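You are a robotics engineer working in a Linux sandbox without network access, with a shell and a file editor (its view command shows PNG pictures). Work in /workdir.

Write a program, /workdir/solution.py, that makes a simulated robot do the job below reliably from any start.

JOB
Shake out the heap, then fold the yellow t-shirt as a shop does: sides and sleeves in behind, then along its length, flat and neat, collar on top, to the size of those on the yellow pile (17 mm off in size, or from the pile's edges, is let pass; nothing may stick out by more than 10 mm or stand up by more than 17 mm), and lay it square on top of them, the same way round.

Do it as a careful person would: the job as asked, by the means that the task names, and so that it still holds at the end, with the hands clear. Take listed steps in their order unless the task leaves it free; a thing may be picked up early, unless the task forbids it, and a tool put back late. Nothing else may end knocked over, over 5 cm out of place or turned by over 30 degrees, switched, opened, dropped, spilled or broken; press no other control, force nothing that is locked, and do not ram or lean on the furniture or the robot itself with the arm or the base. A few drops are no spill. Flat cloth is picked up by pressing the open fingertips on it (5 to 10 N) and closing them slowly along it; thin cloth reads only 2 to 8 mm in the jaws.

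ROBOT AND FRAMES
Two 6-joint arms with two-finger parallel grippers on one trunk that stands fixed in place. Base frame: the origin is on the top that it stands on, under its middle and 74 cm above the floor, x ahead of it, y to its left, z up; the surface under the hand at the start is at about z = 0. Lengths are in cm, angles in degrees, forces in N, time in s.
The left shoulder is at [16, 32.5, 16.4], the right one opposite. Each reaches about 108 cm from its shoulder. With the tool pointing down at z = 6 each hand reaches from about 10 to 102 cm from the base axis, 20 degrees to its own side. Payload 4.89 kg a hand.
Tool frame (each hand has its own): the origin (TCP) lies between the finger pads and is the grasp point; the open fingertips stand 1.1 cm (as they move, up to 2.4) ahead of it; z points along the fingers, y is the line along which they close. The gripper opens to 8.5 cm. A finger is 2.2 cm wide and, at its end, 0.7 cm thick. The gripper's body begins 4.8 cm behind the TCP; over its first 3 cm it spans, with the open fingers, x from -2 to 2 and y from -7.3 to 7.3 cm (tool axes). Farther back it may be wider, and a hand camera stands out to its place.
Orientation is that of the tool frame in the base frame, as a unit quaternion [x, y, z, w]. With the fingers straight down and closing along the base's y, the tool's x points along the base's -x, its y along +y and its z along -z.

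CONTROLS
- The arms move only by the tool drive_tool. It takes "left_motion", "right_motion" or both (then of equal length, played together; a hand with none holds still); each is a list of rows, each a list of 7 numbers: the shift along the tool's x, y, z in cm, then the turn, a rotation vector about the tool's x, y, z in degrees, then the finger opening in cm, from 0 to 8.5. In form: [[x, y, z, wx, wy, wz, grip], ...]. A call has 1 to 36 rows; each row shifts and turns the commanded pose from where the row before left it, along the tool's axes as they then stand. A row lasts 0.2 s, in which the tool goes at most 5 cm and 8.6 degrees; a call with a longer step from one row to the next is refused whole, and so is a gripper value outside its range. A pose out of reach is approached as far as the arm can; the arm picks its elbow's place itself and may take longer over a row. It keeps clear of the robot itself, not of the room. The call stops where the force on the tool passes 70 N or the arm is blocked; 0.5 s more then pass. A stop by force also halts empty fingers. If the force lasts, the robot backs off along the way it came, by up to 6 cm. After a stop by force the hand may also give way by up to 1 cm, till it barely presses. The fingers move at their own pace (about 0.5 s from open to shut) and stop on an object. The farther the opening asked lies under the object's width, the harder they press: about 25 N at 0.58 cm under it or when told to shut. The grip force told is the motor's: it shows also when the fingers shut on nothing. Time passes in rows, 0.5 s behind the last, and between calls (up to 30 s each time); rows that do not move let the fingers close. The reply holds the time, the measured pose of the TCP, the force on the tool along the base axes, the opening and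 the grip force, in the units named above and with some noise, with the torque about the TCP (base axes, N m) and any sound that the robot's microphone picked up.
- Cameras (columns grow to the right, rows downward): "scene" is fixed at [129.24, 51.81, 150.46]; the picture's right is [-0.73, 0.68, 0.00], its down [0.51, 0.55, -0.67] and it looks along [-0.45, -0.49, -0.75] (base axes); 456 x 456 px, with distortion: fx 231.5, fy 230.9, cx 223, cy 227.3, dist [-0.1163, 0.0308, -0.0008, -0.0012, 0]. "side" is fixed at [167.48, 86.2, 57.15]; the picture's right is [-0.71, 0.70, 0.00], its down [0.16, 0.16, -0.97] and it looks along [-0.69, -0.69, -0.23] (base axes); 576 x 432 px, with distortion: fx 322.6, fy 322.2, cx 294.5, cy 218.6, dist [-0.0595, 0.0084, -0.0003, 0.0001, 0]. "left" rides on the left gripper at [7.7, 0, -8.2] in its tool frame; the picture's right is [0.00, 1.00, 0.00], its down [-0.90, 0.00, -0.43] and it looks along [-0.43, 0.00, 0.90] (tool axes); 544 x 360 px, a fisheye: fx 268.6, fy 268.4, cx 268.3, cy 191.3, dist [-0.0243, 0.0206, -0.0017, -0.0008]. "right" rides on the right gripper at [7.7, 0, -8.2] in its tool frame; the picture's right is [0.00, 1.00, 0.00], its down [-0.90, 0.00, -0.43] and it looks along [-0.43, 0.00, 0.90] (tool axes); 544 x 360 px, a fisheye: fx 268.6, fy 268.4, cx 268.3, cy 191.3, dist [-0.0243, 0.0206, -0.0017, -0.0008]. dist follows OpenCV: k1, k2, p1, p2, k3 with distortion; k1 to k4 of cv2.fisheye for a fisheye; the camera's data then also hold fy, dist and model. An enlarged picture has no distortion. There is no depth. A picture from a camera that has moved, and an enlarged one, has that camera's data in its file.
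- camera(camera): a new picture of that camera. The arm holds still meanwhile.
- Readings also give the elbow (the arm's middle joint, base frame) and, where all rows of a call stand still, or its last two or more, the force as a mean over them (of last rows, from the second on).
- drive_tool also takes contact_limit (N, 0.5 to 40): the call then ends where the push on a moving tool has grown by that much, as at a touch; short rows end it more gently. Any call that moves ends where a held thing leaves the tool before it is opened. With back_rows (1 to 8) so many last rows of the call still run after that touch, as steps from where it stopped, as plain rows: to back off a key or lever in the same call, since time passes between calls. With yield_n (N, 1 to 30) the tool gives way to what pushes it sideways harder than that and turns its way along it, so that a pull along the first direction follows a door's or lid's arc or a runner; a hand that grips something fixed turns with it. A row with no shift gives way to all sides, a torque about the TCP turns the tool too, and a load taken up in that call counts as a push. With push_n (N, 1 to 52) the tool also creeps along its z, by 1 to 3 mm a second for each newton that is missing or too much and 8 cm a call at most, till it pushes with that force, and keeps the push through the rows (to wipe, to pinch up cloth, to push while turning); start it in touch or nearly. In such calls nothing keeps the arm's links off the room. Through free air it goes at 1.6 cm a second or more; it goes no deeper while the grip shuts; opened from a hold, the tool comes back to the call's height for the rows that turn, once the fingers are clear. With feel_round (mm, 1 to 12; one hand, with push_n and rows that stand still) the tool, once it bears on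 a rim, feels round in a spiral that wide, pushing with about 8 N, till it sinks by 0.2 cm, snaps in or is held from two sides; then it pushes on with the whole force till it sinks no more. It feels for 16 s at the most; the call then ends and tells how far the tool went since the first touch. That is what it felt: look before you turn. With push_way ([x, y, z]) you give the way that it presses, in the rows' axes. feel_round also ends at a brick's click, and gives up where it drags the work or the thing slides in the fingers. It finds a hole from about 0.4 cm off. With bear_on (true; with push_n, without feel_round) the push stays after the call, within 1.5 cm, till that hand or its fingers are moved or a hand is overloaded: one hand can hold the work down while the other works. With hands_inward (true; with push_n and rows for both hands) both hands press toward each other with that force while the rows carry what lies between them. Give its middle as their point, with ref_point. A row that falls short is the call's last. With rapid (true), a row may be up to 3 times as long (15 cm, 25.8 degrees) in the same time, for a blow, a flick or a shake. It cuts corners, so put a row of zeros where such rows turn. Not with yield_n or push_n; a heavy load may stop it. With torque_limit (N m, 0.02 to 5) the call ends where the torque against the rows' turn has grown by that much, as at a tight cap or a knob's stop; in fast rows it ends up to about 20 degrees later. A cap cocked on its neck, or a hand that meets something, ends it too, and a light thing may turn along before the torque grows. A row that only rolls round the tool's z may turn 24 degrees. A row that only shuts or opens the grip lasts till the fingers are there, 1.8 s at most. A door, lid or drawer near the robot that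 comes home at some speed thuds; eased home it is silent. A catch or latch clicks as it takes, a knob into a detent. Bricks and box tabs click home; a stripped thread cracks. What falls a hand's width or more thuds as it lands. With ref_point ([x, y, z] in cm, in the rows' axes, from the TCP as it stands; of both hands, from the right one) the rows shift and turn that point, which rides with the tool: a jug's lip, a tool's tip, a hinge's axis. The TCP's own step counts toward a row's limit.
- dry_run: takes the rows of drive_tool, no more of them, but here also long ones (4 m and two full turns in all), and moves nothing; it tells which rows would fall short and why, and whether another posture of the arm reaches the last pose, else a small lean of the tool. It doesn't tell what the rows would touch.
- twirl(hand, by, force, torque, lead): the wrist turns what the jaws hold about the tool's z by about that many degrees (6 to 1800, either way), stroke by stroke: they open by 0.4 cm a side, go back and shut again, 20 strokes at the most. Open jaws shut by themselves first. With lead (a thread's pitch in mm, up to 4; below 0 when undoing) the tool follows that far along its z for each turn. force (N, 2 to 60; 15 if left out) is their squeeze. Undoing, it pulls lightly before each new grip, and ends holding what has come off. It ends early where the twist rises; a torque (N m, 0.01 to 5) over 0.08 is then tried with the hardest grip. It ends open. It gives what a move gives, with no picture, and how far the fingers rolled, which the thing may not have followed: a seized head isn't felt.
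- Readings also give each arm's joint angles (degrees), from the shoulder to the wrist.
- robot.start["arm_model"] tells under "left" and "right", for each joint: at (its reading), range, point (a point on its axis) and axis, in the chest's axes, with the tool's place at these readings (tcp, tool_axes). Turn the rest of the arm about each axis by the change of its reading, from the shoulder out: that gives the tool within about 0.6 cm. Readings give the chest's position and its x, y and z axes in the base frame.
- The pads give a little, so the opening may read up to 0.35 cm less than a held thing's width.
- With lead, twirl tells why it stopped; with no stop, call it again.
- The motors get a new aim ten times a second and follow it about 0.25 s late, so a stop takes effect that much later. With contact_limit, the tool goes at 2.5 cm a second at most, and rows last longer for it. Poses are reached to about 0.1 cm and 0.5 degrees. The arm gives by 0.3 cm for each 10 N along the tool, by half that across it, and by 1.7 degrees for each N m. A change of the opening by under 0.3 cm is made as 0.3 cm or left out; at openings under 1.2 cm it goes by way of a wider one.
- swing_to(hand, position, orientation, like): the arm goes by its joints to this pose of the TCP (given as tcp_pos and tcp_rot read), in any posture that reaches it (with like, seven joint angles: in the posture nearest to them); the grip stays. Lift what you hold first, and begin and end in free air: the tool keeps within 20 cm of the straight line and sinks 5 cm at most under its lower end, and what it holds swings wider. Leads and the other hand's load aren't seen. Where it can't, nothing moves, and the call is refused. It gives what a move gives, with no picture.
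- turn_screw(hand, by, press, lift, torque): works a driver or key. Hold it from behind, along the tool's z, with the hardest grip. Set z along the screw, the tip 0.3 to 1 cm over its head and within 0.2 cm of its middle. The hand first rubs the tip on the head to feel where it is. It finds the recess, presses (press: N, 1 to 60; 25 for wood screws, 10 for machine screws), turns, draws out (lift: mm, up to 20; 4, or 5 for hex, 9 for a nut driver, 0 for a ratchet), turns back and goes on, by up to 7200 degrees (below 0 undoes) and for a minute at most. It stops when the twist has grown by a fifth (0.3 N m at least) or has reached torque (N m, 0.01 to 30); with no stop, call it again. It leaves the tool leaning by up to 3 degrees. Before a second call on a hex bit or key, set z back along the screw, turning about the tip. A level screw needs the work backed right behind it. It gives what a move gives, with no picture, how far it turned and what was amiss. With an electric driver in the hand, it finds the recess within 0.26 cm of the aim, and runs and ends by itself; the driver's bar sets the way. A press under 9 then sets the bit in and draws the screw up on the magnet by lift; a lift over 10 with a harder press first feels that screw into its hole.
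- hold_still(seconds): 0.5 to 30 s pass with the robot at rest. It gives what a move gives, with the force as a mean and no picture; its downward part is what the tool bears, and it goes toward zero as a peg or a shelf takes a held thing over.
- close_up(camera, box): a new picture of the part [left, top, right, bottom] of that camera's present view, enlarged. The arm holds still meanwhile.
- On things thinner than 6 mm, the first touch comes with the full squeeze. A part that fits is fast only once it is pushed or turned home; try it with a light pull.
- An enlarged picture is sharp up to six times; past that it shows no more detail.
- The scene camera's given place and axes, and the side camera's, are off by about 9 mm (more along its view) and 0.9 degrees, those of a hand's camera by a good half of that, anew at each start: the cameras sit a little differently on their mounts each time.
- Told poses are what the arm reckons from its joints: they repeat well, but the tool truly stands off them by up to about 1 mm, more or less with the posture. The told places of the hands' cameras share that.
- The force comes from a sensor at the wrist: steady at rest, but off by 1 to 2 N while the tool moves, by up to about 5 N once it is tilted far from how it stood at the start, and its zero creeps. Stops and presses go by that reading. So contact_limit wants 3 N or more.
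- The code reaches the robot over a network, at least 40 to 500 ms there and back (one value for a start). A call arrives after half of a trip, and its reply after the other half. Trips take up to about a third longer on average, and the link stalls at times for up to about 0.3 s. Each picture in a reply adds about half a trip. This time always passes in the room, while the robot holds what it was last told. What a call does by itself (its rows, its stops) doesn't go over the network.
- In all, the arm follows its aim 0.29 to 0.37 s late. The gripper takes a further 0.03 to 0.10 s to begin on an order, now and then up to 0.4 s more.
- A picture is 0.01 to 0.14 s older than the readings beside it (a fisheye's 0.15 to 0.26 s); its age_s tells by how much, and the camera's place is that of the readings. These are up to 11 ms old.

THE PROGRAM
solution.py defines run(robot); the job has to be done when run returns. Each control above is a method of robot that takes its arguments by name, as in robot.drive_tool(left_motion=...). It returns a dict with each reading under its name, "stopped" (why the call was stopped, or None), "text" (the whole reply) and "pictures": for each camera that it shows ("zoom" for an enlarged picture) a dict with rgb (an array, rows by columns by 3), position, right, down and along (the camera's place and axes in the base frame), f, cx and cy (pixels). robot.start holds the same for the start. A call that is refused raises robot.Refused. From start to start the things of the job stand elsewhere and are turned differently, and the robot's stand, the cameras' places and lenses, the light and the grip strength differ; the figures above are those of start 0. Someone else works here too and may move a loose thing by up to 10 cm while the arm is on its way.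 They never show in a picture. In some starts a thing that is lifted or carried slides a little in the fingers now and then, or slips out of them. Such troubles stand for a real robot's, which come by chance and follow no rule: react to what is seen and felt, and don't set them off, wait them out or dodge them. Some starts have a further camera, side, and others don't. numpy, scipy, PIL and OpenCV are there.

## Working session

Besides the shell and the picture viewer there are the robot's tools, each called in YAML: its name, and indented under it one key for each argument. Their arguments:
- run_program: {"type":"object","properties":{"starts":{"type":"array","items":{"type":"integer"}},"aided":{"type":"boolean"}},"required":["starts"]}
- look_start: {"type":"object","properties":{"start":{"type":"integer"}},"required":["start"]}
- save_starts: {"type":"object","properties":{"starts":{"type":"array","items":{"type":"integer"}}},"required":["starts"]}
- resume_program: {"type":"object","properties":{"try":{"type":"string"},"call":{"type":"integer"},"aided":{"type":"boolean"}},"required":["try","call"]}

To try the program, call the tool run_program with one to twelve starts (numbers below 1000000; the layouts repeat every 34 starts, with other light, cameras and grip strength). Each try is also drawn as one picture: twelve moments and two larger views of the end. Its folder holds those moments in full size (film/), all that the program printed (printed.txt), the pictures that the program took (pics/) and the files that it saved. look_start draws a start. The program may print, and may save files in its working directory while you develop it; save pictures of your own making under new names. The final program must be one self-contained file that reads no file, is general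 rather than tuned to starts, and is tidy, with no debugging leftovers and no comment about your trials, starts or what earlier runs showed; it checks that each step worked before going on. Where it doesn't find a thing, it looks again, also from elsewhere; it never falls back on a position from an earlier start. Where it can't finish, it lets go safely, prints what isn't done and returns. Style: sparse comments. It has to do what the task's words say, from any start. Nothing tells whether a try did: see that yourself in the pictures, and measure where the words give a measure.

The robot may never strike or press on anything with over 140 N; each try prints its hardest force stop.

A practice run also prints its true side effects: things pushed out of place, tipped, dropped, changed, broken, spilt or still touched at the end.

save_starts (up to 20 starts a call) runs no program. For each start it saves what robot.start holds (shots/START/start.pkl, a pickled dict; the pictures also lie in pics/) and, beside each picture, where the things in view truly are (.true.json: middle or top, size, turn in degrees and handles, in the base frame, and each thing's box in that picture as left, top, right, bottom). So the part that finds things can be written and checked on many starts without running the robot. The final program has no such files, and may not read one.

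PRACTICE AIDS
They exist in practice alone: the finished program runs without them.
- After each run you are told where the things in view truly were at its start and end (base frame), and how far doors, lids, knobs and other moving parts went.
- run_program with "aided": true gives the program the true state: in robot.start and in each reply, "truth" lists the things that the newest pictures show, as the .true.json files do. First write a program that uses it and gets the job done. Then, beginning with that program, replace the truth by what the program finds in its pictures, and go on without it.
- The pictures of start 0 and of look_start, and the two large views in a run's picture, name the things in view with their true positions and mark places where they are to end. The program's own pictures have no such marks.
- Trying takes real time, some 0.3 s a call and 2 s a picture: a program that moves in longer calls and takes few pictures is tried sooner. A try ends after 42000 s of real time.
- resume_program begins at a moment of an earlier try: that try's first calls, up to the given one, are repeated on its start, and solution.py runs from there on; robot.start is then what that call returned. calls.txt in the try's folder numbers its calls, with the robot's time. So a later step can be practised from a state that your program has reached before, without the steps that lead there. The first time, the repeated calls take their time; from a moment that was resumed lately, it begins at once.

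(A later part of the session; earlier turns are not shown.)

```bash
cd /workdir; cat src/k_job.py
```

```text
# ---------------------------------------------------------------- the job

STEPS = ["finding the shirt and the pile", "shaking the shirt out", "folding it", "laying it neatly on the pile"]
ATTEMPTS = 6
EDGE_LOSS = 0.5  # an outline comes out this much smaller than the cloth


class Job:
    def __init__(self, robot):
        self.rig = Rig(robot)
        self.eyes, self.hands = Eyes(self.rig), Hands(self.rig)
        self.done, self.layout = 0, None

    def find(self):
        """Surveys the table, and tells the pile from the heap."""
        for rise in (0, 5, -4):
            TAG[0] = "survey"  # dev
            try:
                views = self.eyes.survey(rise)
                table = MAP.fill(find_table(views))
                self.eyes.table = MAP.depth(table)
                yellow, others = find_things(views, table)
                yellow.sort(key=lambda mask: -mask.sum())
                centres = [MAP.points()[mask][:, :2].mean(0) for mask in yellow]
                log("yellow", [(c.round(1).tolist(), m.sum() / 4) for c, m in zip(centres, yellow)], "others", [(MAP.points()[m][:, :2].mean(0).round().tolist(), m.sum() / 4) for m in others])  # dev
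                for k, centre in enumerate(centres if len(centres) > 1 else []):
                    pile = as_pile(self.look_at_pile(centre, 5.0), centre, self.eyes.table)
                    if pile:
                        self.scene = Scene(self.rig, table, others, pile)
                        self.place, self.radius = centres[k == 0], 22.0
                        return
            except Trouble as trouble:
                print("Looking again:", trouble)
        raise Trouble("the heap and the yellow pile were not both found")

    def look_at_pile(self, centre, z):
        TAG[0] = "pile" if z == 5 else "final"  # dev
        return self.eyes.look(centre, z, 19.0, 38.0, 28.0)

    def follow_pile(self, shunned=False):
        """Measures the pile anew, which may have been moved."""
        old = self.scene.pile
        centre = old.centre
        for _ in range(3):
            views = self.look_at_pile(centre, 5.0)
            pile = as_pile(views, centre, self.eyes.table, shunned)
            if pile and abs(wrap(pile.angle - old.angle)) < 60 and max(abs(pile.length - old.length), abs(pile.width - old.width)) < 1.2:
                self.scene.set_pile(pile)
                if dist(pile.centre, old.centre) > 2:
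                    self.layout = Layout(self.layout.planner)
                return
            centre = pile_shape(views, centre, old.top - 1.4, self.eyes.table, shunned).centre
        if dist(centre, old.centre) > 1.5:
            raise Trouble("the pile is no longer as it was")

    def see_shirt(self):
        """The shirt's outline, looked for farther around where it isn't wholly in view."""
        TAG[0] = "shirt"  # dev
        pile, shape = self.scene.pile, None
        for wider in (0, 8, 20):
            radius = self.radius + wider
            views = self.eyes.look(self.place, 0.5, radius, min(60.0, 15 + 1.25 * radius), enlarged=wider < 20)
            for view in views:
                view.cover(np.array([at(corner, z) for corner in pile.corners(1.2) for z in (0.0, pile.top)]))
            try:
                shape = Shape(views, self.place, 0.5, self.eyes.table, np.any([~self.scene.table, *self.scene.others], axis=0))
            except Trouble:
                continue
            self.place = shape.centre
            log("shape", shape.centre.round(1), "area", round(shape.area), "cut", round(shape.cut, 3), "red", shape.reds)  # dev
            if shape.cut < 0.02 or wider:
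                return shape
        if shape is None:
            raise Trouble("the shirt is not to be seen")
        return shape

    def expect(self, lay, behind):
        self.place, self.radius = lay.end - behind * lay.way, 31.0

    def spread(self):
        """Hangs the shirt by its tips, then by its hem, till it lies flat and face down; gives its outline and frame."""
        shunned, hem_lays, smooth = [], 0, False
        for _ in range(9):
            budget()  # dev
            shape, plan, ready = self.see_shirt(), NO_PLAN, False
            frame, miss = shape.hem(reach=10)
            log("hem", frame.origin.round(1), round(frame.angle, 1), "miss", round(miss, 2), "red side", shape.red_side(frame))  # dev
            if miss < 0.85:
                frame = shape.hem(reach=20, angles=[frame.angle])[0] if miss < 0.6 else frame
                face = -1 if shape.red_side(frame) * self.scene.pile.red_side > 0 else 1
                ready = miss < 0.6 and shape.lies_flat(frame) and self.layout.folding_cost(frame, 400) < 400
                if not (ready and smooth) and hem_lays < shape.hem_lays_worth(frame):
                    plan = self.by_the_hem(shape, frame, face)
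            by_hem = plan is not NO_PLAN
            if ready and not by_hem:
                return shape, frame
            if not by_hem:
                plan = self.by_the_tips(shape, shunned)
            hem_lays, smooth, by_tips = hem_lays + 1 if by_hem else 0, False, plan.used.all() and not by_hem
            log("plan", "hem" if by_hem else "tips" if by_tips else "line", round(plan.cost, 1), plan.twists, "lay", plan.outcome.end.round(), round(bearing(plan.outcome.way)), plan.outcome.side, "pinch", plan["pinch"].round(1).tolist())  # dev
            if self.hands.pinch(plan):
                self.expect(plan.outcome, 13 if by_tips else 20)
                plan.outcome.cost += 2 if by_hem else 8  # a lay that is needed again is then made elsewhere
                self.hands.lay_out(plan, by_hem)
                smooth = by_hem and face > 0
                shunned = fingertips(plan["lay"][-1])[:, :2] if by_tips else []
            else:
                shunned = fingertips(plan["pinch"][0])[:, :2] if by_tips and not len(shunned) else []
        raise Trouble("the shirt does not come to lie flat")

    def by_the_hem(self, shape, frame, face):
        corners = [shape.hem_corner(frame, side, HALF_WIDTH - 1.5, 1.1) for side in (1, -1)]
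        return self.layout.spreading([(corners[::side], self.layout.folding[side * face]) for side in (1, -1)], 2.7, HEM_SPAN, FLIPS)

    def by_the_tips(self, shape, shunned):
        """Plans to hang the shirt by two tips that lie far apart and are not the shunned pair, or else by one tip."""
        def merit(pair):
            tips = np.array([tip for tip, _ in pair])
            aside = np.abs((tips - shunned[0]) @ perp(unit(shunned[1] - shunned[0]))).max() if len(shunned) else 0.0
            return dist(*tips) + 4 * (pair[0][1] + pair[1][1]) + 0.6 * aside

        corners = shape.corners()
        for (a, _), (b, _) in sorted(itertools.combinations(corners, 2), key=merit, reverse=True)[:12]:
            if not all(any(dist(tip, spot) < 6 for spot in shunned) for tip in (a, b)):
                tips = [shape.inside(tip, 1.3) for tip in (a, b)]
                plan = self.layout.spreading([(tips[::order], self.layout.opening) for order in (1, -1)], 3.0, SLEEVE_SPAN, TWISTS)
                if plan is not NO_PLAN:
                    return plan
        return self.layout.trailing([shape.inside(tip, 1.3) for tip, _ in corners], 0.0)

    def draw_sleeves_out(self, shape, frame):
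        """Draws the shirt to one side and back: the sleeve that trails unrolls its cuff."""
        miss = 0.0
        log("sleeves", [round(shape.sleeve_area(frame, side)) for side in (1, -1)])  # dev
        for across in self.layout.tug_ways(frame):
            plan = self.layout.tug(frame, shape.side_grips(frame, np.sign(across)), across)
            if plan is NO_PLAN:
                break
            if not (self.hands.pinch(plan) or self.hands.pinch(plan)):
                raise Trouble("a side of the shirt cannot be pinched up")
            self.hands.move(plan["drag"], step=2.5)
            self.hands.release(plan)
            frame = Frame(frame.xy((0, across + 1.2 * np.sign(across))), frame.angle)
            self.place, self.radius = frame.xy((LENGTH / 2, 0)), 29.0
            shape = self.see_shirt()
            fitted, miss = shape.hem(reach=20, angles=[frame.angle])
            log("sleeves", [round(shape.sleeve_area(fitted, side)) for side in (1, -1)], fitted.origin.round(1), round(fitted.angle, 1), round(miss, 2), "expected", frame.origin.round(1))  # dev
            frame = fitted if miss < 0.7 else frame
        if miss >= 0.7:
            raise Trouble("the shirt no longer lies flat")
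        return shape, frame

    def fold_sides(self, shape, frame):
        """Folds one side in, then the other; gives the strip's rectangle."""
        half, halves = self.scene.pile.width / 2, [HALF_WIDTH, HALF_WIDTH]
        for k, side in enumerate((1, -1)):
            for attempt in range(4):
                u, v = frame.uv(shape.rim).T
                out = side * v - half
                needed = [out[u < 22].max(initial=0) > 2.2, out[u > 30].max(initial=0) > 2.2]
                log("side", side, "frame", frame.origin.round(1), round(frame.angle, 1), "edge", shape.edge(frame, side, 2, 40)[::2].round(1), needed)  # dev
                if not any(needed):
                    break
                if attempt == 3:
                    raise Trouble("a side of the shirt stays out")
                self.place, self.radius = frame.xy((LENGTH / 2, 0)), 28.0
                self.fold_side(shape, frame, side, half - 0.15, 1.5 + 0.6 * k, needed)
                shape = self.see_shirt()
                fits = [shape.hem([*halves[:k], reach, *halves[k + 1:]], angles=[frame.angle]) for reach in (half, HALF_WIDTH)]
                frame, miss = min(fits, key=lambda fit: fit[1])
                log("refit", [round(fit[1], 2) for fit in fits])  # dev
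                if miss > 1.0:
                    raise Trouble("the shirt has lost its shape")
            halves[k] = half
            frame = shape.squared(frame, [1, -1][:k + 1], half)
        strip = shape.box(frame.angle)
        log("strip", strip.origin.round(1), np.round([strip.angle, strip.length, strip.width, shape.jut(strip)], 1), (shape.edge(frame, 1, 4, 42) + shape.edge(frame, -1, 4, 42))[::2].round(1))  # dev
        if abs(strip.width + EDGE_LOSS - 2 * half) > 1.4 or abs(strip.length - LENGTH) > 3:
            raise Trouble("the sides are not folded to size")
        return strip

    def fold_side(self, shape, frame, side, crease, level, needed):
        """Folds in the sleeve, the hem's corner or both, as needed; a hand that isn't needed goes along higher up."""
        grips = np.where(np.array(needed)[:, None], shape.side_grips(frame, side), SIDE_GRIPS * [1, side])
        plan = self.layout.side_fold(frame, grips, side * crease, level)
        if plan is NO_PLAN:
            raise Trouble("a side of the shirt is out of reach")
        plan.used = np.where(frame.uv(plan["pinch"][0, :, :2])[:, 0] > 25, needed[1], needed[0])
        plan.states[:, ~plan.used, 2] += 6
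        log("fold", grips.round(1).tolist(), round(plan.cost, 1), plan["pinch"].round(1).tolist(), plan["fold"][-1].round(1).tolist())  # dev
        if self.hands.pinch(plan):
            self.hands.move(plan["fold"], step=3.5)
            self.hands.release(plan)

    def see_folded(self, box, leeway=7.0):
        """The folded shirt's rectangle, which keeps its direction unless it seems turned by more than the leeway."""
        self.place, self.radius = box.centre, box.length / 2 + 9
        shape = self.see_shirt()
        turned = shape.box(box.angle)
        box = turned if turned.length > 27 or abs(turned.angle - box.angle) > leeway else shape.box(box.angle, exact=True)
        log("box", box.origin.round(1), np.round([box.angle, box.length, box.width, shape.jut(box), turned.angle], 1))  # dev
        return box

    @staticmethod
    def within_reach(plan_for, box):
        """A plan for the folded shirt, with the hands farther in from its sides if need be."""
        plans = (plan_for(box.narrowed(by)) for by in (0.0, 1.0, -0.8, 2.5, 4.0))
        return next((plan for plan in plans if plan is not NO_PLAN), NO_PLAN)

    def fold_hem(self, box):
        """Folds the strip's hem up to its collar; gives the folded shirt's rectangle."""
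        pile = self.scene.pile
        for _ in range(3):
            plan = self.within_reach(self.layout.hem_fold, box)
            if plan is NO_PLAN:
                raise Trouble("the hem is out of reach")
            log("hem fold", round(plan.cost, 1), plan["pinch"].round(1).tolist(), plan["fold"][-1].round(1).tolist())  # dev
            if self.hands.pinch(plan):
                self.hands.move(plan["fold"], step=4)
                self.hands.release(plan)
                box = plan.outcome
                snap(self.rig, at(box.centre, 2), 17, "hemfold")  # dev
            box = self.see_folded(box)
            if box.length < LENGTH - 3:
                break
        if max(abs(box.length + EDGE_LOSS - pile.length), abs(box.width + EDGE_LOSS - pile.width)) > 1.5:
            raise Trouble("the shirt is not folded to size")
        return box

    def tow(self, box):
        plan = self.layout.towing(box)
        if plan is NO_PLAN:
            raise Trouble("the folded shirt is out of reach")
        log("tow", round(plan.cost, 1), plan.outcome.origin.round(1), round(plan.outcome.angle, 1), plan["pinch"].round(1).tolist(), plan["drag"][-1].round(1).tolist())  # dev
        if not self.hands.pinch(plan, -box.axes[0], 0.45):
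            return self.see_folded(box)
        self.hands.move(plan["drag"], step=2.0)
        self.hands.withdraw(plan)
        return self.see_folded(plan.outcome, 0.0)

    def stack(self, box):
        """Lifts the folded shirt and lays it on the pile."""
        self.follow_pile(MAP.fill(box.corners(1.5)))
        bites = [0.15, 0.45, 0.55]
        for _ in range(6):
            plan = self.within_reach(self.layout.placing, box)
            if plan is NO_PLAN:
                box = self.tow(box)
                continue
            log("stack", box.origin.round(1), np.round([box.angle, box.length, box.width], 1), round(plan.cost, 1), plan["pinch"].round(1).tolist(), plan["lay"][-1].round(1).tolist())  # dev
            if self.hands.pinch(plan, -box.axes[0], bites.pop() if bites else 0.15):
                return self.hands.lay_on_pile(plan, self.scene.pile.axes[0])
            box = self.see_folded(box)
        raise Trouble("the folded shirt cannot be picked up")

    def see_top(self):
        pile = self.scene.pile
        return Top(self.look_at_pile(pile.centre, pile.top + 2), pile, self.eyes.table)

    def set_down(self):
        """Lays out on the open table what hangs from a hand, and lets go."""
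        hanging, plan = self.hands.holding() & (self.rig.state[:, 2] > 9), NO_PLAN
        if hanging.any() and self.layout:
            plan = self.layout.setting_down(hanging.argmax(), self.rig.state[hanging.argmax(), :2])
        if plan is NO_PLAN:
            return self.hands.let_go()
        log("set down", hanging, self.rig.state.round(1).tolist(), plan.outcome.end.round(), round(bearing(plan.outcome.way)))  # dev
        self.expect(plan.outcome, 20)
        self.hands.approach(plan)
        self.hands.lay_down(plan)

    def clear_pile(self):
        """Takes the shirt off the pile if it lies there."""
        for _ in range(4):
            budget()  # dev
            top = self.see_top()
            log("clear pile", top.covered)  # dev
            if top.covered < 0.3:
                return
            plan = self.layout.trailing(top.grips(), top.pile.top + 0.5)
            log("off the pile", round(plan.cost, 1), plan["pinch"].round(1).tolist(), plan.outcome.end.round())  # dev
            if self.hands.pinch(plan):
                self.expect(plan.outcome, 20)
                self.hands.lay_out(plan)
        raise Trouble("the shirt cannot be taken off the pile")

    def attempt(self):
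        self.done = 1
        shape, frame = self.draw_sleeves_out(*self.spread())
        self.done = 2
        box = self.fold_hem(self.fold_sides(shape, frame))
        self.done = 3
        self.stack(box)
        top = self.see_top()
        snap(self.rig, at(self.scene.pile.centre, 7), 17, "end")  # dev
        keep("pilebox", vars(self.scene.pile))  # dev
        if not top.neat():
            raise Trouble("the shirt does not lie neatly on the pile")

    def do(self):
        self.find()
        self.layout = Layout(Planner(self.rig, self.scene))
        for tried in range(ATTEMPTS):
            try:
                if tried:
                    self.radius = 31.0
                    self.set_down()
                    self.clear_pile()
                return self.attempt()
            except Trouble as trouble:
                log("AGAIN", trouble)  # dev
                if tried == ATTEMPTS - 1:
                    raise
                print("Beginning again:", trouble)


def run(robot):
    setup(robot)  # dev
    job = Job(robot)
    try:
        job.do()
    except Budget:  # dev
        log("BUDGET")  # dev
    except (Trouble, robot.Refused) as trouble:
        log("TROUBLE", trouble)  # dev
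        print(f"Stopped: {trouble}. Not done: {', '.join(STEPS[job.done:])}.")
        try:
            job.set_down()
        except Trouble:
            job.hands.let_go()
```

```bash
cd /workdir; cat src/a_head.py src/h_places.py
```

```text
"""Shakes out a heaped t-shirt, folds it as a shop does and lays it on the pile. Lengths are in cm."""
import itertools
import math

import cv2
import numpy as np
from scipy import ndimage
from scipy.optimize import least_squares
from scipy.spatial import cKDTree
from scipy.spatial.transform import Rotation

HANDS = ("left", "right")
UP = np.array([0.0, 0.0, 1.0])


def unit(v):
    v = np.asarray(v, float)
    return v / np.maximum(np.linalg.norm(v, axis=-1, keepdims=True), 1e-9)


def dist(a, b):
    return float(np.linalg.norm(np.asarray(a, float) - b))


def heading(deg):
    return np.array([math.cos(math.radians(deg)), math.sin(math.radians(deg))])


def bearing(v):
    return math.degrees(math.atan2(v[1], v[0]))


def wrap(deg):
    return (deg + 180.0) % 360.0 - 180.0


def perp(v):
    return np.array([-v[1], v[0]])


def at(xy, z):
    return np.array([xy[0], xy[1], z], float)


def tool(yaw, lean=(0.0, 0.0)):
    """Fingers down, the camera looking along yaw; lean (degrees along x, y) tips the wrist that way."""
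    upright = Rotation.from_euler("z", yaw, degrees=True).as_matrix() @ np.diag([-1.0, 1.0, -1.0])
    return Rotation.from_rotvec([-lean[1], lean[0], 0.0], degrees=True).as_matrix() @ upright


# ---------------------------------------------------------------- choosing where to work

def edge_spots(outline):
    return np.concatenate([np.linspace(a, b, 5)[1:] for a, b in zip(outline, np.roll(outline, -1, axis=0))])


def mirrored(half):
    return np.concatenate([half, np.array(half[::-1]) * [1, -1]])


def by_cost(things):
    return sorted(things, key=lambda thing: thing.cost)


class Layout:
    """Ranks the places on the table for laying the shirt out and for folding it."""

    def __init__(self, planner):
        self.planner, self.scene, self.arms = planner, planner.scene, planner.rig.arms
        self.grid = Grid((15, 0), 92, 4.0)
        self.ease = {z: [self._ease(arm, z) for arm in self.arms] for z in (0.0, HANG)}
        spots = MAP.points()[::5, ::5, :2][self.scene.free[::5, ::5] > 10]
        self.angles = np.tile(np.arange(0, 360, 15), len(spots))
        self.centres = np.repeat(spots, 24, axis=0)
        ways = np.stack([np.cos(np.radians(self.angles)), np.sin(np.radians(self.angles))], -1)
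        self.axes = np.stack([ways, ways[:, ::-1] * [-1, 1]], 1)
        self.pile_ways = {side: self._pile_way(side) for side in (1, -1)}
        self.pile_sides = {side: way[0] for side, way in self.pile_ways.items()}
        self.folding = self._folding_zone()
        self.opening = self._opening_places(1) + self._opening_places(-1)
        self.lines = self._line_places(0) + self._line_places(1)
        brief = lambda lays: [(l.end.round().tolist(), round(bearing(l.way)), l.side, round(float(l.cost), 1)) for l in by_cost(lays)[:10]]  # dev
        log("layout", self.behind, self.bound, self.pile_ways, "\n  folding", {k: brief(v) for k, v in self.folding.items()}, "\n  opening", brief(self.opening), "\n  lines", brief(self.lines))  # dev

    def _ease(self, arm, z):
        tips = self.grid.points(z)[:, :, None]
        leans = np.array([size * heading(way) for size in (25, 50) for way in range(0, 360, 45)] + [(0, 0)])
        states = np.zeros((*tips.shape[:2], len(leans), 7))
        states[..., 3] = np.degrees(np.arctan2(tips[..., 1] - arm.base[1], tips[..., 0] - arm.base[0]))
        states[..., 4:6] = leans
        rots = rotations(states)
        room = arm.solve(tips - REACH * rots[..., 2], rots)[2]
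        return np.minimum((strain(room) + (leans ** 2).sum(1) / 700).min(-1), 100)

    def _ring(self, left, right):
        return np.stack([self.arms[0].base[:2] + 0 * left, left, right, self.arms[1].base[:2] + 0 * right], -2)

    def effort(self, left, right, z=0.0):
        """A quick guess at the cost of having the hands at these places."""
        ring = self._ring(left, right)
        apart = segment_gaps(ring[..., None, :2, :], ring[..., None, 2:, :])[..., 0, 0]
        return sum(self.grid.sample(ease, tip) for ease, tip in zip(self.ease[z], (left, right))) + 0.08 * np.maximum(0, 15 - apart) ** 2

    def is_behind(self, left, right):
        """Whether the arms and the cloth between these places pass behind the mast."""
        ring = self._ring(left, right)
        return wrap(np.diff(np.degrees(np.arctan2(ring[..., 1], ring[..., 0] - MAST_X)))).sum(-1) > 0

    def _xy(self, u, v):
        """That spot of the shirt for every candidate place."""
        return self.centres + np.array([u - LENGTH / 2, v]) @ self.axes

    def _holding(self, left, right, z=0.0):
        """The effort of a hold from which the cloth can be carried within the chosen zone."""
        spots = self._xy(*left), self._xy(*right)
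        return self.effort(*spots, z) + 300 * (self.is_behind(*spots) != self.behind)

    def _pair(self, u, v):
        return self.effort(self._xy(u, v), self._xy(u, -v))

    def _crowding(self, outline):
        ring = np.array([self._xy(*uv) for uv in edge_spots(outline)])
        margin, apart = (np.min([MAP.sample(room, spots) for spots in ring], axis=0) for room in (self.scene.free, self.scene.apart))
        return 0.25 * (np.maximum(0, 5 - margin) ** 2 + np.maximum(0, 6 - apart) ** 2) + 10 * np.maximum(0, -margin) + 1e3 * (margin < -5)

    def _sweep(self, u, gap):
        """The cost of the mast being in the way of cloth that is laid out toward u."""
        beyond = np.abs(np.einsum("kij,kj->ki", self.axes, self._xy(u - LAY_BACK / 2, 0))) - [LAY_BACK / 2, gap / 2]
        return 3 * np.maximum(0, 2.5 - beyond.max(-1)) ** 2

    def _laying(self, u, side, gap):
        return sum(self._holding((along, side * gap / 2), (along, -side * gap / 2), z) for along, z in ((u - LAY_BACK, HANG), (u, 0.0)))

    def _best(self, costs, count):
        """The cheapest candidates that differ from one another."""
        costs, chosen, apart = costs.copy(), [], 7.0 if count < 20 else 3.0
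        while len(chosen) < count and costs.min() < self.bound:
            k = costs.argmin()
            chosen.append(k)
            costs[(np.linalg.norm(self.centres - self.centres[k], axis=1) < apart) & (np.abs(wrap(self.angles - self.angles[k])) < 3 * apart)] = np.inf
        return chosen

    def _pile_way(self, side):
        """The cost of laying the shirt on the pile, with the run-up and the narrowing of the hold that it takes."""
        pile, best = self.scene.pile, (np.inf, 6.0, 0.0)
        for extra, run_up, narrower in ((0, 6.0, 0.0), (4, 3.0, 0.0), (12, 3.0, 2.0), (20, 3.0, 4.0)):
            if extra < best[0]:
                packet = Box(pile.centre, pile.angle, pile.length - 0.5, pile.width - narrower)
                best = min(best, (extra + self.planner.fit(pile_keys(Path(), pile, side, packet, run_up)).cost, run_up, narrower))
        return best

    def _folding_zone(self):
        """Folding places before the mast; on a cramped table, the cheaper ones of a longer search before and behind it."""
        found = []
        for self.behind, self.bound, self.tries in ((False, 120.0, 8), (False, 300.0, 45), (True, 300.0, 45)):
            places = {side: self._folding_places(side) for side in (1, -1)}
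            found += [(lay.cost, self.behind, places) for lay in places[1] + places[-1]]
            if found and self.bound < 300:
                break
        if not found:
            raise Trouble("there is no room to fold the shirt")
        _, self.behind, places = min(found, key=lambda entry: entry[0])
        return places

    def _folding_places(self, side):
        """Lays, with the left hand on that side, after which the shirt can be folded and taken to the pile."""
        pile, crowding = self.scene.pile, self._crowding(OUTLINE - [[2, 0]] * (OUTLINE[:, :1] < 5))
        costs = crowding + self._laying(HEM_GRIP[0], side, HEM_SPAN) + self._sweep(HEM_GRIP[0], HEM_SPAN)
        for flap in (1, -1):
            spots = [[self._xy(u, flap * across) for u, across in (grip, (grip[0], pile.width - grip[1]))] for grip in SIDE_GRIPS]
            costs += np.minimum(*(sum(self.effort(*pair) for pair in zip(*spots[::order])) for order in (1, -1)))
        costs += np.min([self._pair(LENGTH - 1, 7.7 * s) + self._pair(3 + draw, 7.7 * s) + 5 * draw for s in (1, -1) for draw in DRAWS], axis=0)
        if not self.behind:
            costs += np.minimum(*(self._pair(pile.length - 2, 7.7 * s) + cost - min(self.pile_sides.values()) for s, cost in self.pile_sides.items()))
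        lays = []
        for k in self._best(costs, self.tries):
            frame = Frame(self._xy(0, 0)[k], self.angles[k])
            lay = Lay(frame.xy((HEM_GRIP[0] - 1.3, 0)), frame.angle, side, crowding[k])
            bound = min([self.bound] + [other.cost + 10 for other in lays])
            lay.cost += self.planner.fit(lay.finish(Path(), HEM_SPAN), bound=bound).cost
            if lay.cost < bound:
                lay.cost += self._hem_pinch(frame, side, 25.0)
                lay.cost += self.folding_cost(frame, bound - lay.cost)
            if lay.cost < bound:
                lays.append(lay)
        return lays

    def _hem_pinch(self, frame, side, most):
        path = pinch_path(frame.xy(HEM_GRIP * [[1, side], [1, -side]]), 0.0, hand_line(frame.angle + 90 * side), 2.7)
        return min(most, self.planner.fit(path, bound=most).cost)

    def _opening_places(self, side):
        """Lays by the tips, after which the hem can be taken to a folding place whichever face is up."""
        crowding = self._crowding(mirrored([(LENGTH - 32, 17), (LENGTH - 8, 17), (LENGTH, SLEEVE_SPAN / 2 + 2)]))
        least = min(lay.cost for lay in self.folding[1] + self.folding[-1])
        folding = {s: min([lay.cost - least for lay in lays], default=100.0) for s, lays in self.folding.items()}

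        def onward(pinch):
            return sum(np.minimum(*(pinch[s] + folding[s * face] for s in (1, -1))) for face in (1, -1)) / 2

        costs = crowding + onward({s: 1.5 * self._holding((LENGTH - 28, -s * 14), (LENGTH - 28, s * 14)) for s in (1, -1)})
        lays = []
        for k in self._best(costs + self._laying(LENGTH, side, SLEEVE_SPAN) + self._sweep(LENGTH, SLEEVE_SPAN), self.tries):
            lay = Lay(self._xy(LENGTH, 0)[k], self.angles[k], side, crowding[k])
            lay.cost += self.planner.fit(lay.finish(Path(), SLEEVE_SPAN), bound=self.bound).cost
            if lay.cost < np.inf:
                frames = [Frame(lay.end + ahead * lay.way, self.angles[k] + 180) for ahead in (10, 15)]
                lay.cost += onward({s: sum(self._hem_pinch(frame, s, 100.0) for frame in frames) / 2 for s in (1, -1)})
                lays.append(lay)
        return lays

    def _line_places(self, i):
        """Lays by that hand alone, after which both hands can take the two ends."""
        costs = self._crowding(mirrored([(LENGTH - 46, 8), (LENGTH, 8)]))
        costs += np.minimum(*(self._holding(*[(LENGTH - 40, 0), (LENGTH, 0)][::order]) for order in (1, -1)))
        reach = sum(self.grid.sample(self.ease[z][i], self._xy(u, 0)) for u, z in ((LENGTH - LAY_BACK, HANG), (LENGTH, 0.0)))
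        lays = []
        for k in self._best(costs + reach + self._sweep(LENGTH, 14), 8):
            lay = Lay(self._xy(LENGTH, 0)[k], self.angles[k], 1, costs[k], i)
            lay.cost += self.planner.alone(lay.finish(Path(), 0), i).cost
            lays += [lay] if lay.cost < np.inf else []
        return lays

    def folding_cost(self, frame, bound):
        pile, least, cost = self.scene.pile, min(self.pile_sides.values()), 0.0
        for flap in (1, -1):
            cost += self.side_fold(frame, SIDE_GRIPS * [1, flap], flap * pile.width / 2, 1.5, bound - cost).cost
        fold = self.hem_fold(Box(frame.xy((LENGTH / 2, 0)), frame.angle, LENGTH, pile.width), bound - cost)
        cost += fold.cost - least
        return cost + (self.towing if self.behind else self.placing)(fold.outcome, bound - cost).cost if cost < bound else np.inf

    def _cheapest(self, paths, bound):
        best = NO_PLAN
        for path in sorted(paths, key=lambda path: self.effort(*path.marks[1][:, :2])):
            if bound > 0:
                best = by_cost([best, self.planner.fit(path, bound=min(bound, best.cost))])[0]
        return best

    def _trespass(self, *outlines):
        """How far these outlines go beyond the free part of the table, and how far into what stands on it."""
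        spots = np.concatenate([edge_spots(outline) for outline in outlines])
        return np.array([-MAP.sample(room, spots).min() for room in (self.scene.free, self.scene.apart)])

    def tug(self, frame, grips, across, bound=250.0):
        """Draws the flat shirt that far across by a sleeve and a hem corner."""
        lines = {order: hand_line(frame.angle + 90 - 90 * order) for order in (1, -1)}
        return self._cheapest([drag_path(frame.xy(grips[::-order]), line, across * frame.axes[1]) for order, line in lines.items()], bound)

    def tug_ways(self, frame):
        """How far across the shirt can be drawn, there and back; nothing if there is no room for that."""
        costs = {(): 200.0}
        for across in (7, -7, 4.5, -4.5):
            aside, grips = Frame(frame.xy((0, across)), frame.angle), SIDE_GRIPS * [1, np.sign(across)]
            if (self._trespass(aside.xy(OUTLINE)) < [7, 1]).all():
                there, back = self.tug(frame, grips, across, 100.0), self.tug(aside, grips * [1, -1], -across, 100.0)
                costs[across, -across] = there.cost + back.cost - 10 * abs(across)
        log("tugs", costs)  # dev
        return min(costs, key=costs.get)

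    def side_fold(self, frame, grips, crease, level, bound=250.0):
        return self._cheapest([side_fold_path(frame, grips, crease, level, order) for order in (1, -1)], bound)

    def hem_fold(self, strip, bound=250.0):
        """Folds the hem up to the collar, drawing the strip along first if the hands have no room there."""
        best, crease = NO_PLAN, max(self.scene.pile.length + 0.4, strip.length / 2)
        for draw in DRAWS:
            plan = self._cheapest([hem_fold_path(strip, crease, side, draw) for side in (1, -1)], min(bound, best.cost) - 5 * draw)
            if plan is not NO_PLAN:
                best, plan.cost = plan, plan.cost + 5 * draw
                best.outcome = Box(strip.xy((draw + crease / 2, 0)), strip.angle, crease - 1, strip.width)
        return best

    def placing(self, packet, bound=250.0):
        sides = [side for side, cost in self.pile_sides.items() if cost < bound] or [1, -1]
        ways = [(side, *self.pile_ways[side][1:]) for side in sides]
        return self._cheapest([place_path(packet.narrowed(by), self.scene.pile, side, run_up) for side, run_up, by in ways], bound)

    def towing(self, packet, bound=250.0):
        """One hand draws the folded shirt to where both can take it to the pile."""
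        ways, best = [], NO_PLAN
        for far, turn in itertools.product(range(6, 70, 6), range(-48, 49, 3)):
            goal, passed = towed(packet, far, turn), [towed(packet, gone, turn).corners() for gone in np.linspace(0, far, 7)[1:]]
            grips = {side: grips_of(goal, goal.length - 2, side)[0] for side in (1, -1)}
            guess = min(self.effort(*grips[s]) + 300 * self.is_behind(*grips[s]) + cost for s, cost in self.pile_sides.items())
            overhang, overlap = self._trespass(*passed)
            if guess < bound and overhang < 0.5 and overlap < 0:
                extra = far / 20 + abs(turn) / 10 + 2 * max(0, overlap + 3.5) ** 2
                ways.append((guess + extra, extra, far, turn, goal))
        for guess, extra, far, turn, goal in sorted(ways, key=lambda way: way[0])[:20]:
            if guess + 3 < best.cost:
                plan = by_cost(self.planner.alone(tow_path(packet, far, turn), i, bound=60) for i in (0, 1))[0]
                cost = plan.cost + extra + (self.placing(goal, min(bound, best.cost)).cost if plan is not NO_PLAN else 0)
                if cost < min(bound, best.cost):
                    best, plan.cost, plan.outcome = plan, cost, goal
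        return best

    def spreading(self, options, opening, gap, twists):
        """The cheapest of the options (the two hands' grips, lays), as a plan whose outcome is its lay."""
        best, tries = NO_PLAN, []
        for points, lays in options:
            line = hand_line(bearing(points[0] - points[1]))
            if lays and self.is_behind(*points) == self.behind:
                pinches = self.planner.plans(pinch_path(points, 0.0, line, opening), twists, 100.0)[:3]
                tries += [(pinches[0].cost + lay.cost + abs(lay.line - line) / 90, points, lay, pinches) for lay in lays if pinches]
        for least, points, lay, pinches in sorted(tries, key=lambda entry: entry[0])[:8]:
            if least < best.cost:
                pairs = [pinch.twists for pinch in pinches] if len(twists) > 4 else twists
                plan = self.planner.fit(lay.path_from(points, 0.0, opening, gap), pairs, min(self.bound + 30, best.cost - lay.cost))
                if plan.cost + lay.cost < best.cost:
                    best, plan.cost, plan.outcome = plan, plan.cost + lay.cost, lay
        return best

    def trailing(self, points, z):
        """One hand pinches the first of these spots that it can, and lays the cloth out in a line."""
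        for point, lay in itertools.product(points, by_cost(self.lines)[:6]):
            plan = self.planner.alone(lay.path_from(np.array([point, point]), z, 3.0, 0), lay.hand, 30)
            if plan is not NO_PLAN:
                plan.outcome = lay
                return plan
        raise Trouble("the shirt is out of reach")

    def setting_down(self, i, place):
        """That hand lays what it holds at that place out in a line."""
        lays = [lay for lay in self.lines if lay.hand == i]
        for lay in sorted(lays, key=lambda lay: lay.cost + dist(lay.top, place) / 3):
            plan = self.planner.alone(lay.finish(Path(), 0), i)
            if plan is not NO_PLAN:
                plan.outcome = lay
                return plan
        return NO_PLAN
```

```bash
cd /workdir; cat src/e_hands.py src/j_hands.py
```

```text
# ---------------------------------------------------------------- planning for two hands that hold cloth

REACH = 2.4
LEANS = np.array([(a, b) for a in range(-75, 76, 15) for b in range(-75, 76, 15) if math.hypot(a, b) < 80], float)
NUDGES = np.array(list(itertools.product((-10, -5, 0, 5, 10), repeat=2)), float)
FLIPS = list(itertools.product((0, 180), repeat=2))
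TWISTS = list(itertools.product(range(0, 360, 30), repeat=2))


def finger_reach(opening):
    return math.sqrt(32.66 - (opening / 2 - 0.6) ** 2) - 3.3


def fingertips(states):
    return states[..., :3] + REACH * rotations(states)[..., 2]


def touching_corner(states):
    """Where a leaning fingertip meets the table, from its middle, in the tool's axes."""
    return -0.7 * np.tanh(4 * rotations(states)[..., 2, :1]) * [1, 0, 0]


def strain(room):
    return 0.15 * np.maximum(0, 6.5 - room) ** 2 + 40 * np.maximum(0, 3.3 - room)


class Path:
    """Marks for both hands: states whose places are the fingertips' and whose leans are only wished for."""

    def __init__(self, tilt=(0.0, 0.0)):
        self.marks, self.stages, self.weights, self.tilt, self.parked = [], [], [], tilt, {}

    def add(self, stage, tips, angle, grip=0.0, roll=(0.0, 0.0), weight=0.25):
        """The hands face each other along the angle, which points from the right one to the left."""
        splay = 12 * heading(angle)
        mark = np.array([[*tips[0], angle - 180, *(roll + splay), grip], [*tips[1], angle, *(roll - splay), grip]])
        last = self.marks[-1] if self.marks else mark
        count = math.ceil(max(np.linalg.norm(mark[:, :3] - last[:, :3], axis=1).max() / 11, 1))
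        self.marks += [last + (mark - last) * (k + 1) / count for k in range(count)]
        self.stages += [stage] * count
        self.weights += [0.25] * (count - 1) + [weight]

    def hold(self, stage, centre, z, angle, gap, **options):
        reach = gap / 2 * heading(angle)
        self.add(stage, [at(centre + reach, z), at(centre - reach, z)], angle, **options)

    def carry(self, stage, centre, z, angle, gap):
        """Goes to that hold, turning the line between the hands on the way."""
        left, right = self.marks[-1][:, :3]
        begin = np.array([*(left + right) / 2, self.marks[-1][1, 3], dist(left, right)])
        change = np.array([*centre, z, angle, gap]) - begin
        count = math.ceil(max(np.linalg.norm(change[:3]) + abs(change[3]) * gap / 115, abs(change[3]) / 2, 1) / 11)
        for share in np.arange(1, count + 1) / count:
            x, y, height, turn, apart = begin + change * [share, share, math.sqrt(share), share, share]
            self.hold(stage, np.array([x, y]), height, turn, apart)


class Plan:
    def __init__(self, cost, states=None, stages=(), twists=None):
        self.cost, self.states, self.stages, self.twists = cost, states, np.array(stages), twists
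        self.used, self.outcome = np.array([True, True]), None

    def __getitem__(self, stage):
        return self.states[self.stages == stage].copy()


NO_PLAN = Plan(np.inf)


def cheapest_way(own, moves, pairs):
    """One choice a mark for each hand, at the least sum of their own, moving and shared costs."""
    if not pairs:
        return [np.array(x) for x in zip(*(cheapest_chain(own[i], moves[i]) for i in (0, 1)))]
    total, steps = own[0][0][:, None] + own[1][0] + pairs.get(0, 0), []
    for k in range(1, len(own[0])):
        first = total[:, None, :] + moves[0][k - 1][:, :, None]
        second = first.min(0)[:, :, None] + moves[1][k - 1][None]
        steps.append((first.argmin(0), second.argmin(1)))
        total = second.min(1) + own[0][k][:, None] + own[1][k] + pairs.get(k, 0)
    chain = [np.unravel_index(total.argmin(), total.shape)]
    for first, second in steps[::-1]:
        right = second[chain[-1]]
        chain.append((first[chain[-1][0], right], right))
    return np.array([total.min()]), np.array(chain[::-1]).T


def cheapest_chain(own, moves):
    total, steps = own[0], []
    for cost, move in zip(own[1:], moves):
        steps.append((total[:, None] + move).argmin(0))
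        total = (total[:, None] + move).min(0) + cost
    chain = [total.argmin()]
    for step in steps[::-1]:
        chain.append(step[chain[-1]])
    return total.min(), chain[::-1]


class Planner:
    """Leans and turns the hands along a path so that the arms keep clear of the robot and of the scene."""

    def __init__(self, rig, scene):
        self.rig, self.scene = rig, scene

    def options(self, i, path, twist, leans, caution=0.0, corner=0.0):
        """States, links, costs and costs of moving on, for leans (marks, n, 2) along and across the hand's yaw."""
        marks = np.array(path.marks)
        own = np.broadcast_to(path.parked.get(i, marks[:, i]), (len(marks), 7))
        states = np.repeat(own[:, None], leans.shape[1], axis=1)
        odd = wrap(2 * twist) / 2
        pinching = np.isin(path.stages, ("above", "pinch"))
        lifted = np.cumsum(~pinching) / (path.stages.count("lift") + 1e-9)
        states[..., 3] += (twist - odd * np.minimum(lifted, 1))[:, None]
        yaw = np.radians(states[..., 3:4])
        states[..., 4:6] = leans * np.cos(yaw) + leans[..., ::-1] * [-1, 1] * np.sin(yaw)
        states[pinching, :, 4:6] += path.tilt
        rots = rotations(states)
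        states[..., :3] -= rots @ (REACH * UP + corner)
        _, links, room = self.rig.arms[i].solve(states[..., :3], rots)
        cost = strain(np.minimum(room - caution, self.scene.headroom(links) + 2.5))
        cost += np.array(path.weights)[:, None] * ((states[..., 4:6] - own[:, None, 4:6]) ** 2).sum(-1) / 900
        cost += 1e3 * (pinching[:, None] & (leans[..., 1] != 0))
        cost += (15 * (own[:, 2] < 3) * np.maximum(0, 2.5 - MAP.sample(self.scene.apart, own[:, :2])))[:, None]
        tops = np.stack([marks[:, 0, :3], marks[:, :, :3].mean(1), marks[:, 1, :3]], 1)
        curtain = segment_gaps(links[:, :, :4], np.stack([tops, tops * [1, 1, 0]], 2)[:, None]) - LINK_RADII[:4, None]
        cost += 0.1 * np.maximum(0, 3 - curtain.min((-1, -2))) ** 2
        carried = np.isin(path.stages, ("lift", "stretch", "shake", "lay"))
        mast = (segment_gaps(marks[:, None, :, :2], MAST[:3, :, :2]) - MAST_RADII[:3]).min((-1, -2))
        cost += (carried * 3 * np.minimum(0, mast) ** 2)[:, None]
        jumps = np.linalg.norm(leans[:-1, :, None] - leans[1:, None], axis=-1)
        moves = (jumps / 40) ** 2 + 1e3 * (jumps > 22)
        return states, links, cost, moves

    def together(self, sides, bound, caution=0.0):
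        pairs = {}
        while True:
            costs, chain = cheapest_way([side[2] for side in sides], [side[3] for side in sides], pairs)
            if costs.sum() >= bound:
                return np.inf, chain
            links = [side[1][np.arange(len(picks)), picks] for side, picks in zip(sides, chain)]
            tight = [k for k in np.flatnonzero(arms_gap(*links) < 6) if k not in pairs]
            if not tight:
                return costs.sum(), chain
            pairs.update({k: strain(arms_gaps(sides[0][1][k], sides[1][1][k]) - caution) for k in tight})

    def refined(self, path, twists, leans, bound):
        """The cost and the states for the best leans near these that are clear between the marks too."""
        corners = np.zeros((2, 3))
        for caution in (0.0, 0.2, 0.9):
            fine = [self.options(i, path, twists[i], leans[i][:, None] + NUDGES, caution, corners[i]) for i in (0, 1)]
            cost, chain = self.together(fine, bound, caution)
            if cost >= bound:
                break
            states = np.stack([side[0][np.arange(len(picks)), picks] for side, picks in zip(fine, chain)], 1)
            if "pinch" in path.stages:
                states[..., :3] -= np.einsum("khij,hj->khi", rotations(states), touching_corner(states[1]) - corners)
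                corners = touching_corner(states[1])
            if self.rig.room(densify(states)).min() > 2.8:
                return cost, states
            leans = [leans[i] + NUDGES[chain[i]] for i in (0, 1)]
        return np.inf, None

    def plans(self, path, twists, bound):
        """Plans for these turns of the two hands about their own axes, the cheapest first."""
        coarse = np.broadcast_to(LEANS, (len(path.marks), *LEANS.shape))
        sides = [{twist: self.options(i, path, twist, coarse) for twist in {pair[i] for pair in twists}} for i in (0, 1)]
        alone = [{twist: cheapest_chain(*side[2:])[0] for twist, side in choices.items()} for choices in sides]
        extra = {pair: sum(0.5 * abs(heading(t)[1]) + 0.3 * (abs(wrap(t)) > 90) for t in pair) for pair in twists}
        found = []
        for least, pair in sorted((alone[0][pair[0]] + alone[1][pair[1]] + extra[pair], pair) for pair in twists):
            cost, chain = self.together([sides[i][pair[i]] for i in (0, 1)], 2 * bound + 5) if least < 2 * bound else (np.inf, None)
            if cost < np.inf:
                cost, states = self.refined(path, pair, LEANS[chain], bound)
                if cost < bound:
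                    found.append(Plan(cost + extra[pair], states, path.stages, pair))
                    bound = min(bound, cost + 2.0 * (len(twists) > 4))
        return sorted(found, key=lambda plan: plan.cost)

    def fit(self, path, twists=FLIPS, bound=150.0):
        return (self.plans(path, twists, bound) + [NO_PLAN])[0]

    def alone(self, path, i, step=180, bound=150.0):
        """A plan in which that hand follows the path, in any of its turns by that step, while the other one is parked."""
        path.parked = {1 - i: pose(self.rig.arms[1 - i].base[:2] + [36, 0], 28, 0, 8.5)}
        plan = self.fit(path, [(twist, 0)[::1 - 2 * i] for twist in range(0, 360, step)], bound)
        if plan is not NO_PLAN:
            plan.used[1 - i] = False
        return plan


# ---------------------------------------------------------------- carrying out plans

PRESS, STIFFNESS = 7.3, 33.0


class Hands:
    """Pinches cloth and takes it through a plan's stages."""

    def __init__(self, rig):
        self.rig, self.used = rig, np.array([True, True])

    def holding(self, least=0.1):
        return np.array([least < self.rig.width(i) < 2.2 and self.rig.state[i, 6] == 0 for i in (0, 1)])

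    def press(self, goal):
        """Presses the fingertips down; tells whether they met nothing well above the goal."""
        rig, level = self.rig, goal[:, 2].copy()
        zero = np.array([rig.force(i)[2] for i in (0, 1)])
        for _ in range(8):
            rig.follow([goal], contact_limit=12)
            push = np.array([rig.force(i)[2] for i in (0, 1)]) - zero
            say(rig, "press %s" % push.round(1))  # dev
            if ((push > 4) & (rig.state[:, 2] > level + 3)).any():
                return False
            off = self.used & (np.abs(push - PRESS) > 3.3)
            if not off.any():
                break
            heights = np.where(push < 1.5, np.minimum(goal[:, 2], rig.state[:, 2] - 0.3), rig.state[:, 2] + (push - PRESS) / STIFFNESS)
            goal = rig.state.copy()
            goal[off, 2] = np.maximum(heights, level - 0.8)[off]
        return True

    def approach(self, plan):
        self.used = plan.used
        self.rig.travel(*plan.states[0])
        plan.states[..., 3] += 360 * np.round((self.rig.state[:, 3] - plan.states[0, :, 3]) / 360)

    def pinch(self, plan, inward=None, least=0.14):
        """Presses the open fingertips on the cloth and closes them along it; tells whether the hands hold it."""
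        self.approach(plan)
        rig, opening, goal = self.rig, plan["above"][..., 6].min(), plan["pinch"][0]
        goal[:, 6] = opening
        goal[:, 2] += 0.4 * np.sin(np.radians(np.hypot(goal[:, 4], goal[:, 5]))) - 0.08
        if self.press(goal):
            rows = self.closing(opening) if inward is None else self.gathering(opening, inward)
            rows[-2::-2, :, :4] += [(*0.11 * heading(yaw), 0, 1.0) for yaw in rig.state[:, 3]]
            rig.play(rows)
            say(rig, "pinched")  # dev
            if self.holding(least)[self.used].all():
                return True
        self.let_go()
        return False

    def closing(self, opening):
        rows = np.repeat(self.rig.state[None], 4, axis=0)
        rows[..., 6] = opening * np.array([0.72, 0.45, 0.2, 0])[:, None]
        return rows

    def gathering(self, opening, inward):
        """Rows in which the inner finger stays put on the cloth while the outer one pushes its edge up."""
        gaps, across = np.linspace(opening, 0.8, 7), rotations(self.rig.state)[..., 1]
        rows = np.repeat(self.rig.state[None], len(gaps), axis=0)
        rows[..., :3] += (opening - np.r_[gaps[1:], 0.8])[:, None, None] / 2 * across * np.sign(across[:, :2] @ inward)[:, None]
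        rows[..., 6] = np.r_[gaps[:-1], 0][:, None]
        return rows

    def check_hold(self):
        if not self.holding()[self.used].all():
            raise Trouble("the shirt slipped out of a hand")

    def move(self, keys, step=4.6, firm=False):
        """Follows the keys; where the cloth slips out of a hand, it goes on unless the hold has to be firm."""
        rig = self.rig
        way = rows = densify(np.concatenate([rig.state[None], keys]), step)
        for _ in range(4):
            stopped = rig.play(rows)
            say(rig, "moved")  # dev
            if firm:
                self.check_hold()
            if stopped and "left the tool" not in stopped:
                break
            if np.abs(way[-1] - rig.state)[:, :3].max() < 1.5:
                return
            reached = np.abs(way - rig.state)[..., :3].sum((1, 2)).argmin()
            rows = densify(np.concatenate([rig.state[None], way[min(reached + 1, len(way) - 1):]]))
        raise Trouble("the arms were stopped on their way")

    def amend(self, plan, stage, change):
        """Changes the plan from that stage on by as much of the change as the arms have room for."""
        later = plan.states[np.flatnonzero(plan.stages == stage)[0]:]
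        later += max([share for share in (0.25, 0.5, 0.75, 1) if self.rig.room(later + share * change).min() > 2.5], default=0) * change

    def stretch(self, plan, most):
        """Moves the hands apart till the cloth is taut, and fits the rest of the plan to that."""
        rig, planned = self.rig, plan["stretch"][-1]
        left, right = fingertips(planned)
        apart = np.array([[1], [-1]]) * np.r_[unit(left - right), 0, 0, 0, 0] / 2
        widest = max([extra for extra in np.linspace(0, most, 7) if rig.room(planned + extra * apart) > 2.8], default=0)
        rig.follow([planned + widest * apart], contact_limit=4)
        say(rig, "stretched")  # dev
        self.check_hold()
        log("gap", round(dist(*fingertips(rig.state)) - 0.9, 1))  # dev
        self.amend(plan, "shake", (dist(*fingertips(rig.state)) - 0.9 - dist(left, right)) * apart)

    def shake(self, plan):
        down, up = plan["shake"]
        self.move([up], firm=True)
        self.rig.follow([down, down, up, up, down, down, up], step=14, turn=24, rapid=True)
        say(self.rig, "shaken")  # dev
        self.check_hold()

    def lay_out(self, plan, by_hem=False):
        """Lifts the pinched cloth and lays it out; two hands draw it taut first, and shake it unless they hold its hem."""
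        self.move(plan["lift"], firm=True)
        if self.used.all():
            self.stretch(plan, 3.8 if by_hem else 9.0)
            if not by_hem:
                self.shake(plan)
        self.lay_down(plan)

    def lay_down(self, plan):
        self.move(np.concatenate([plan["shake"][-1:], plan["lay"]]), step=3, firm=True)
        self.release(plan)

    def lay_on_pile(self, plan, way):
        """Lays the folded shirt down once it hangs still; a thicker bite has taken up more of its length."""
        bite = np.clip((self.rig.width(0) + self.rig.width(1)) / 2 - 0.78, -0.1, 0.25)
        self.amend(plan, "lay", np.r_[-5 * bite * way, np.zeros(5)])
        self.move(plan["lift"], step=3.2, firm=True)
        self.rig.settle(1.5)
        self.check_hold()
        self.move(plan["lay"], step=3.2)
        self.withdraw(plan)

    def release(self, plan):
        """Parts the fingers a little and wipes them off the cloth."""
        opened = plan["open"][-1]
        self.rig.follow([opened, opened, plan["wipe"][-1], plan["rise"][-1]], step=1.2 * np.array([1, 1, 1, 3.8]))
        say(self.rig, "released")  # dev

    def withdraw(self, plan):
        """Draws the lower finger out from under the fold while the upper one lifts off it."""
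        rig, opened = self.rig, plan["open"][-1]
        opened[:, 2] = rig.state[:, 2] + 2.8 * np.abs(rotations(opened)[:, 2, 1])
        rows = np.linspace(rig.state, opened, 9)[1:]
        rows[..., 6] = np.linspace(0.8, opened[:, 6], 8)
        rig.play(np.concatenate([rows, densify(np.array([opened, opened, plan["rise"][-1]]), 2.0)]))
        say(rig, "released")  # dev

    def let_go(self):
        """Opens the fingers, low down if they hold cloth, and lifts them clear."""
        rig = self.rig
        if self.holding().any():
            rig.follow([[changed(state, z=min(state[2], 10)) for state in rig.state]], contact_limit=8)
        opened = np.array([changed(state, (0, 0, 0.3), grip=max(state[6], 4.0)) for state in rig.state])
        rig.follow([opened, [changed(state, z=max(state[2], 14)) for state in opened]], step=[0.11, 4.6])
```

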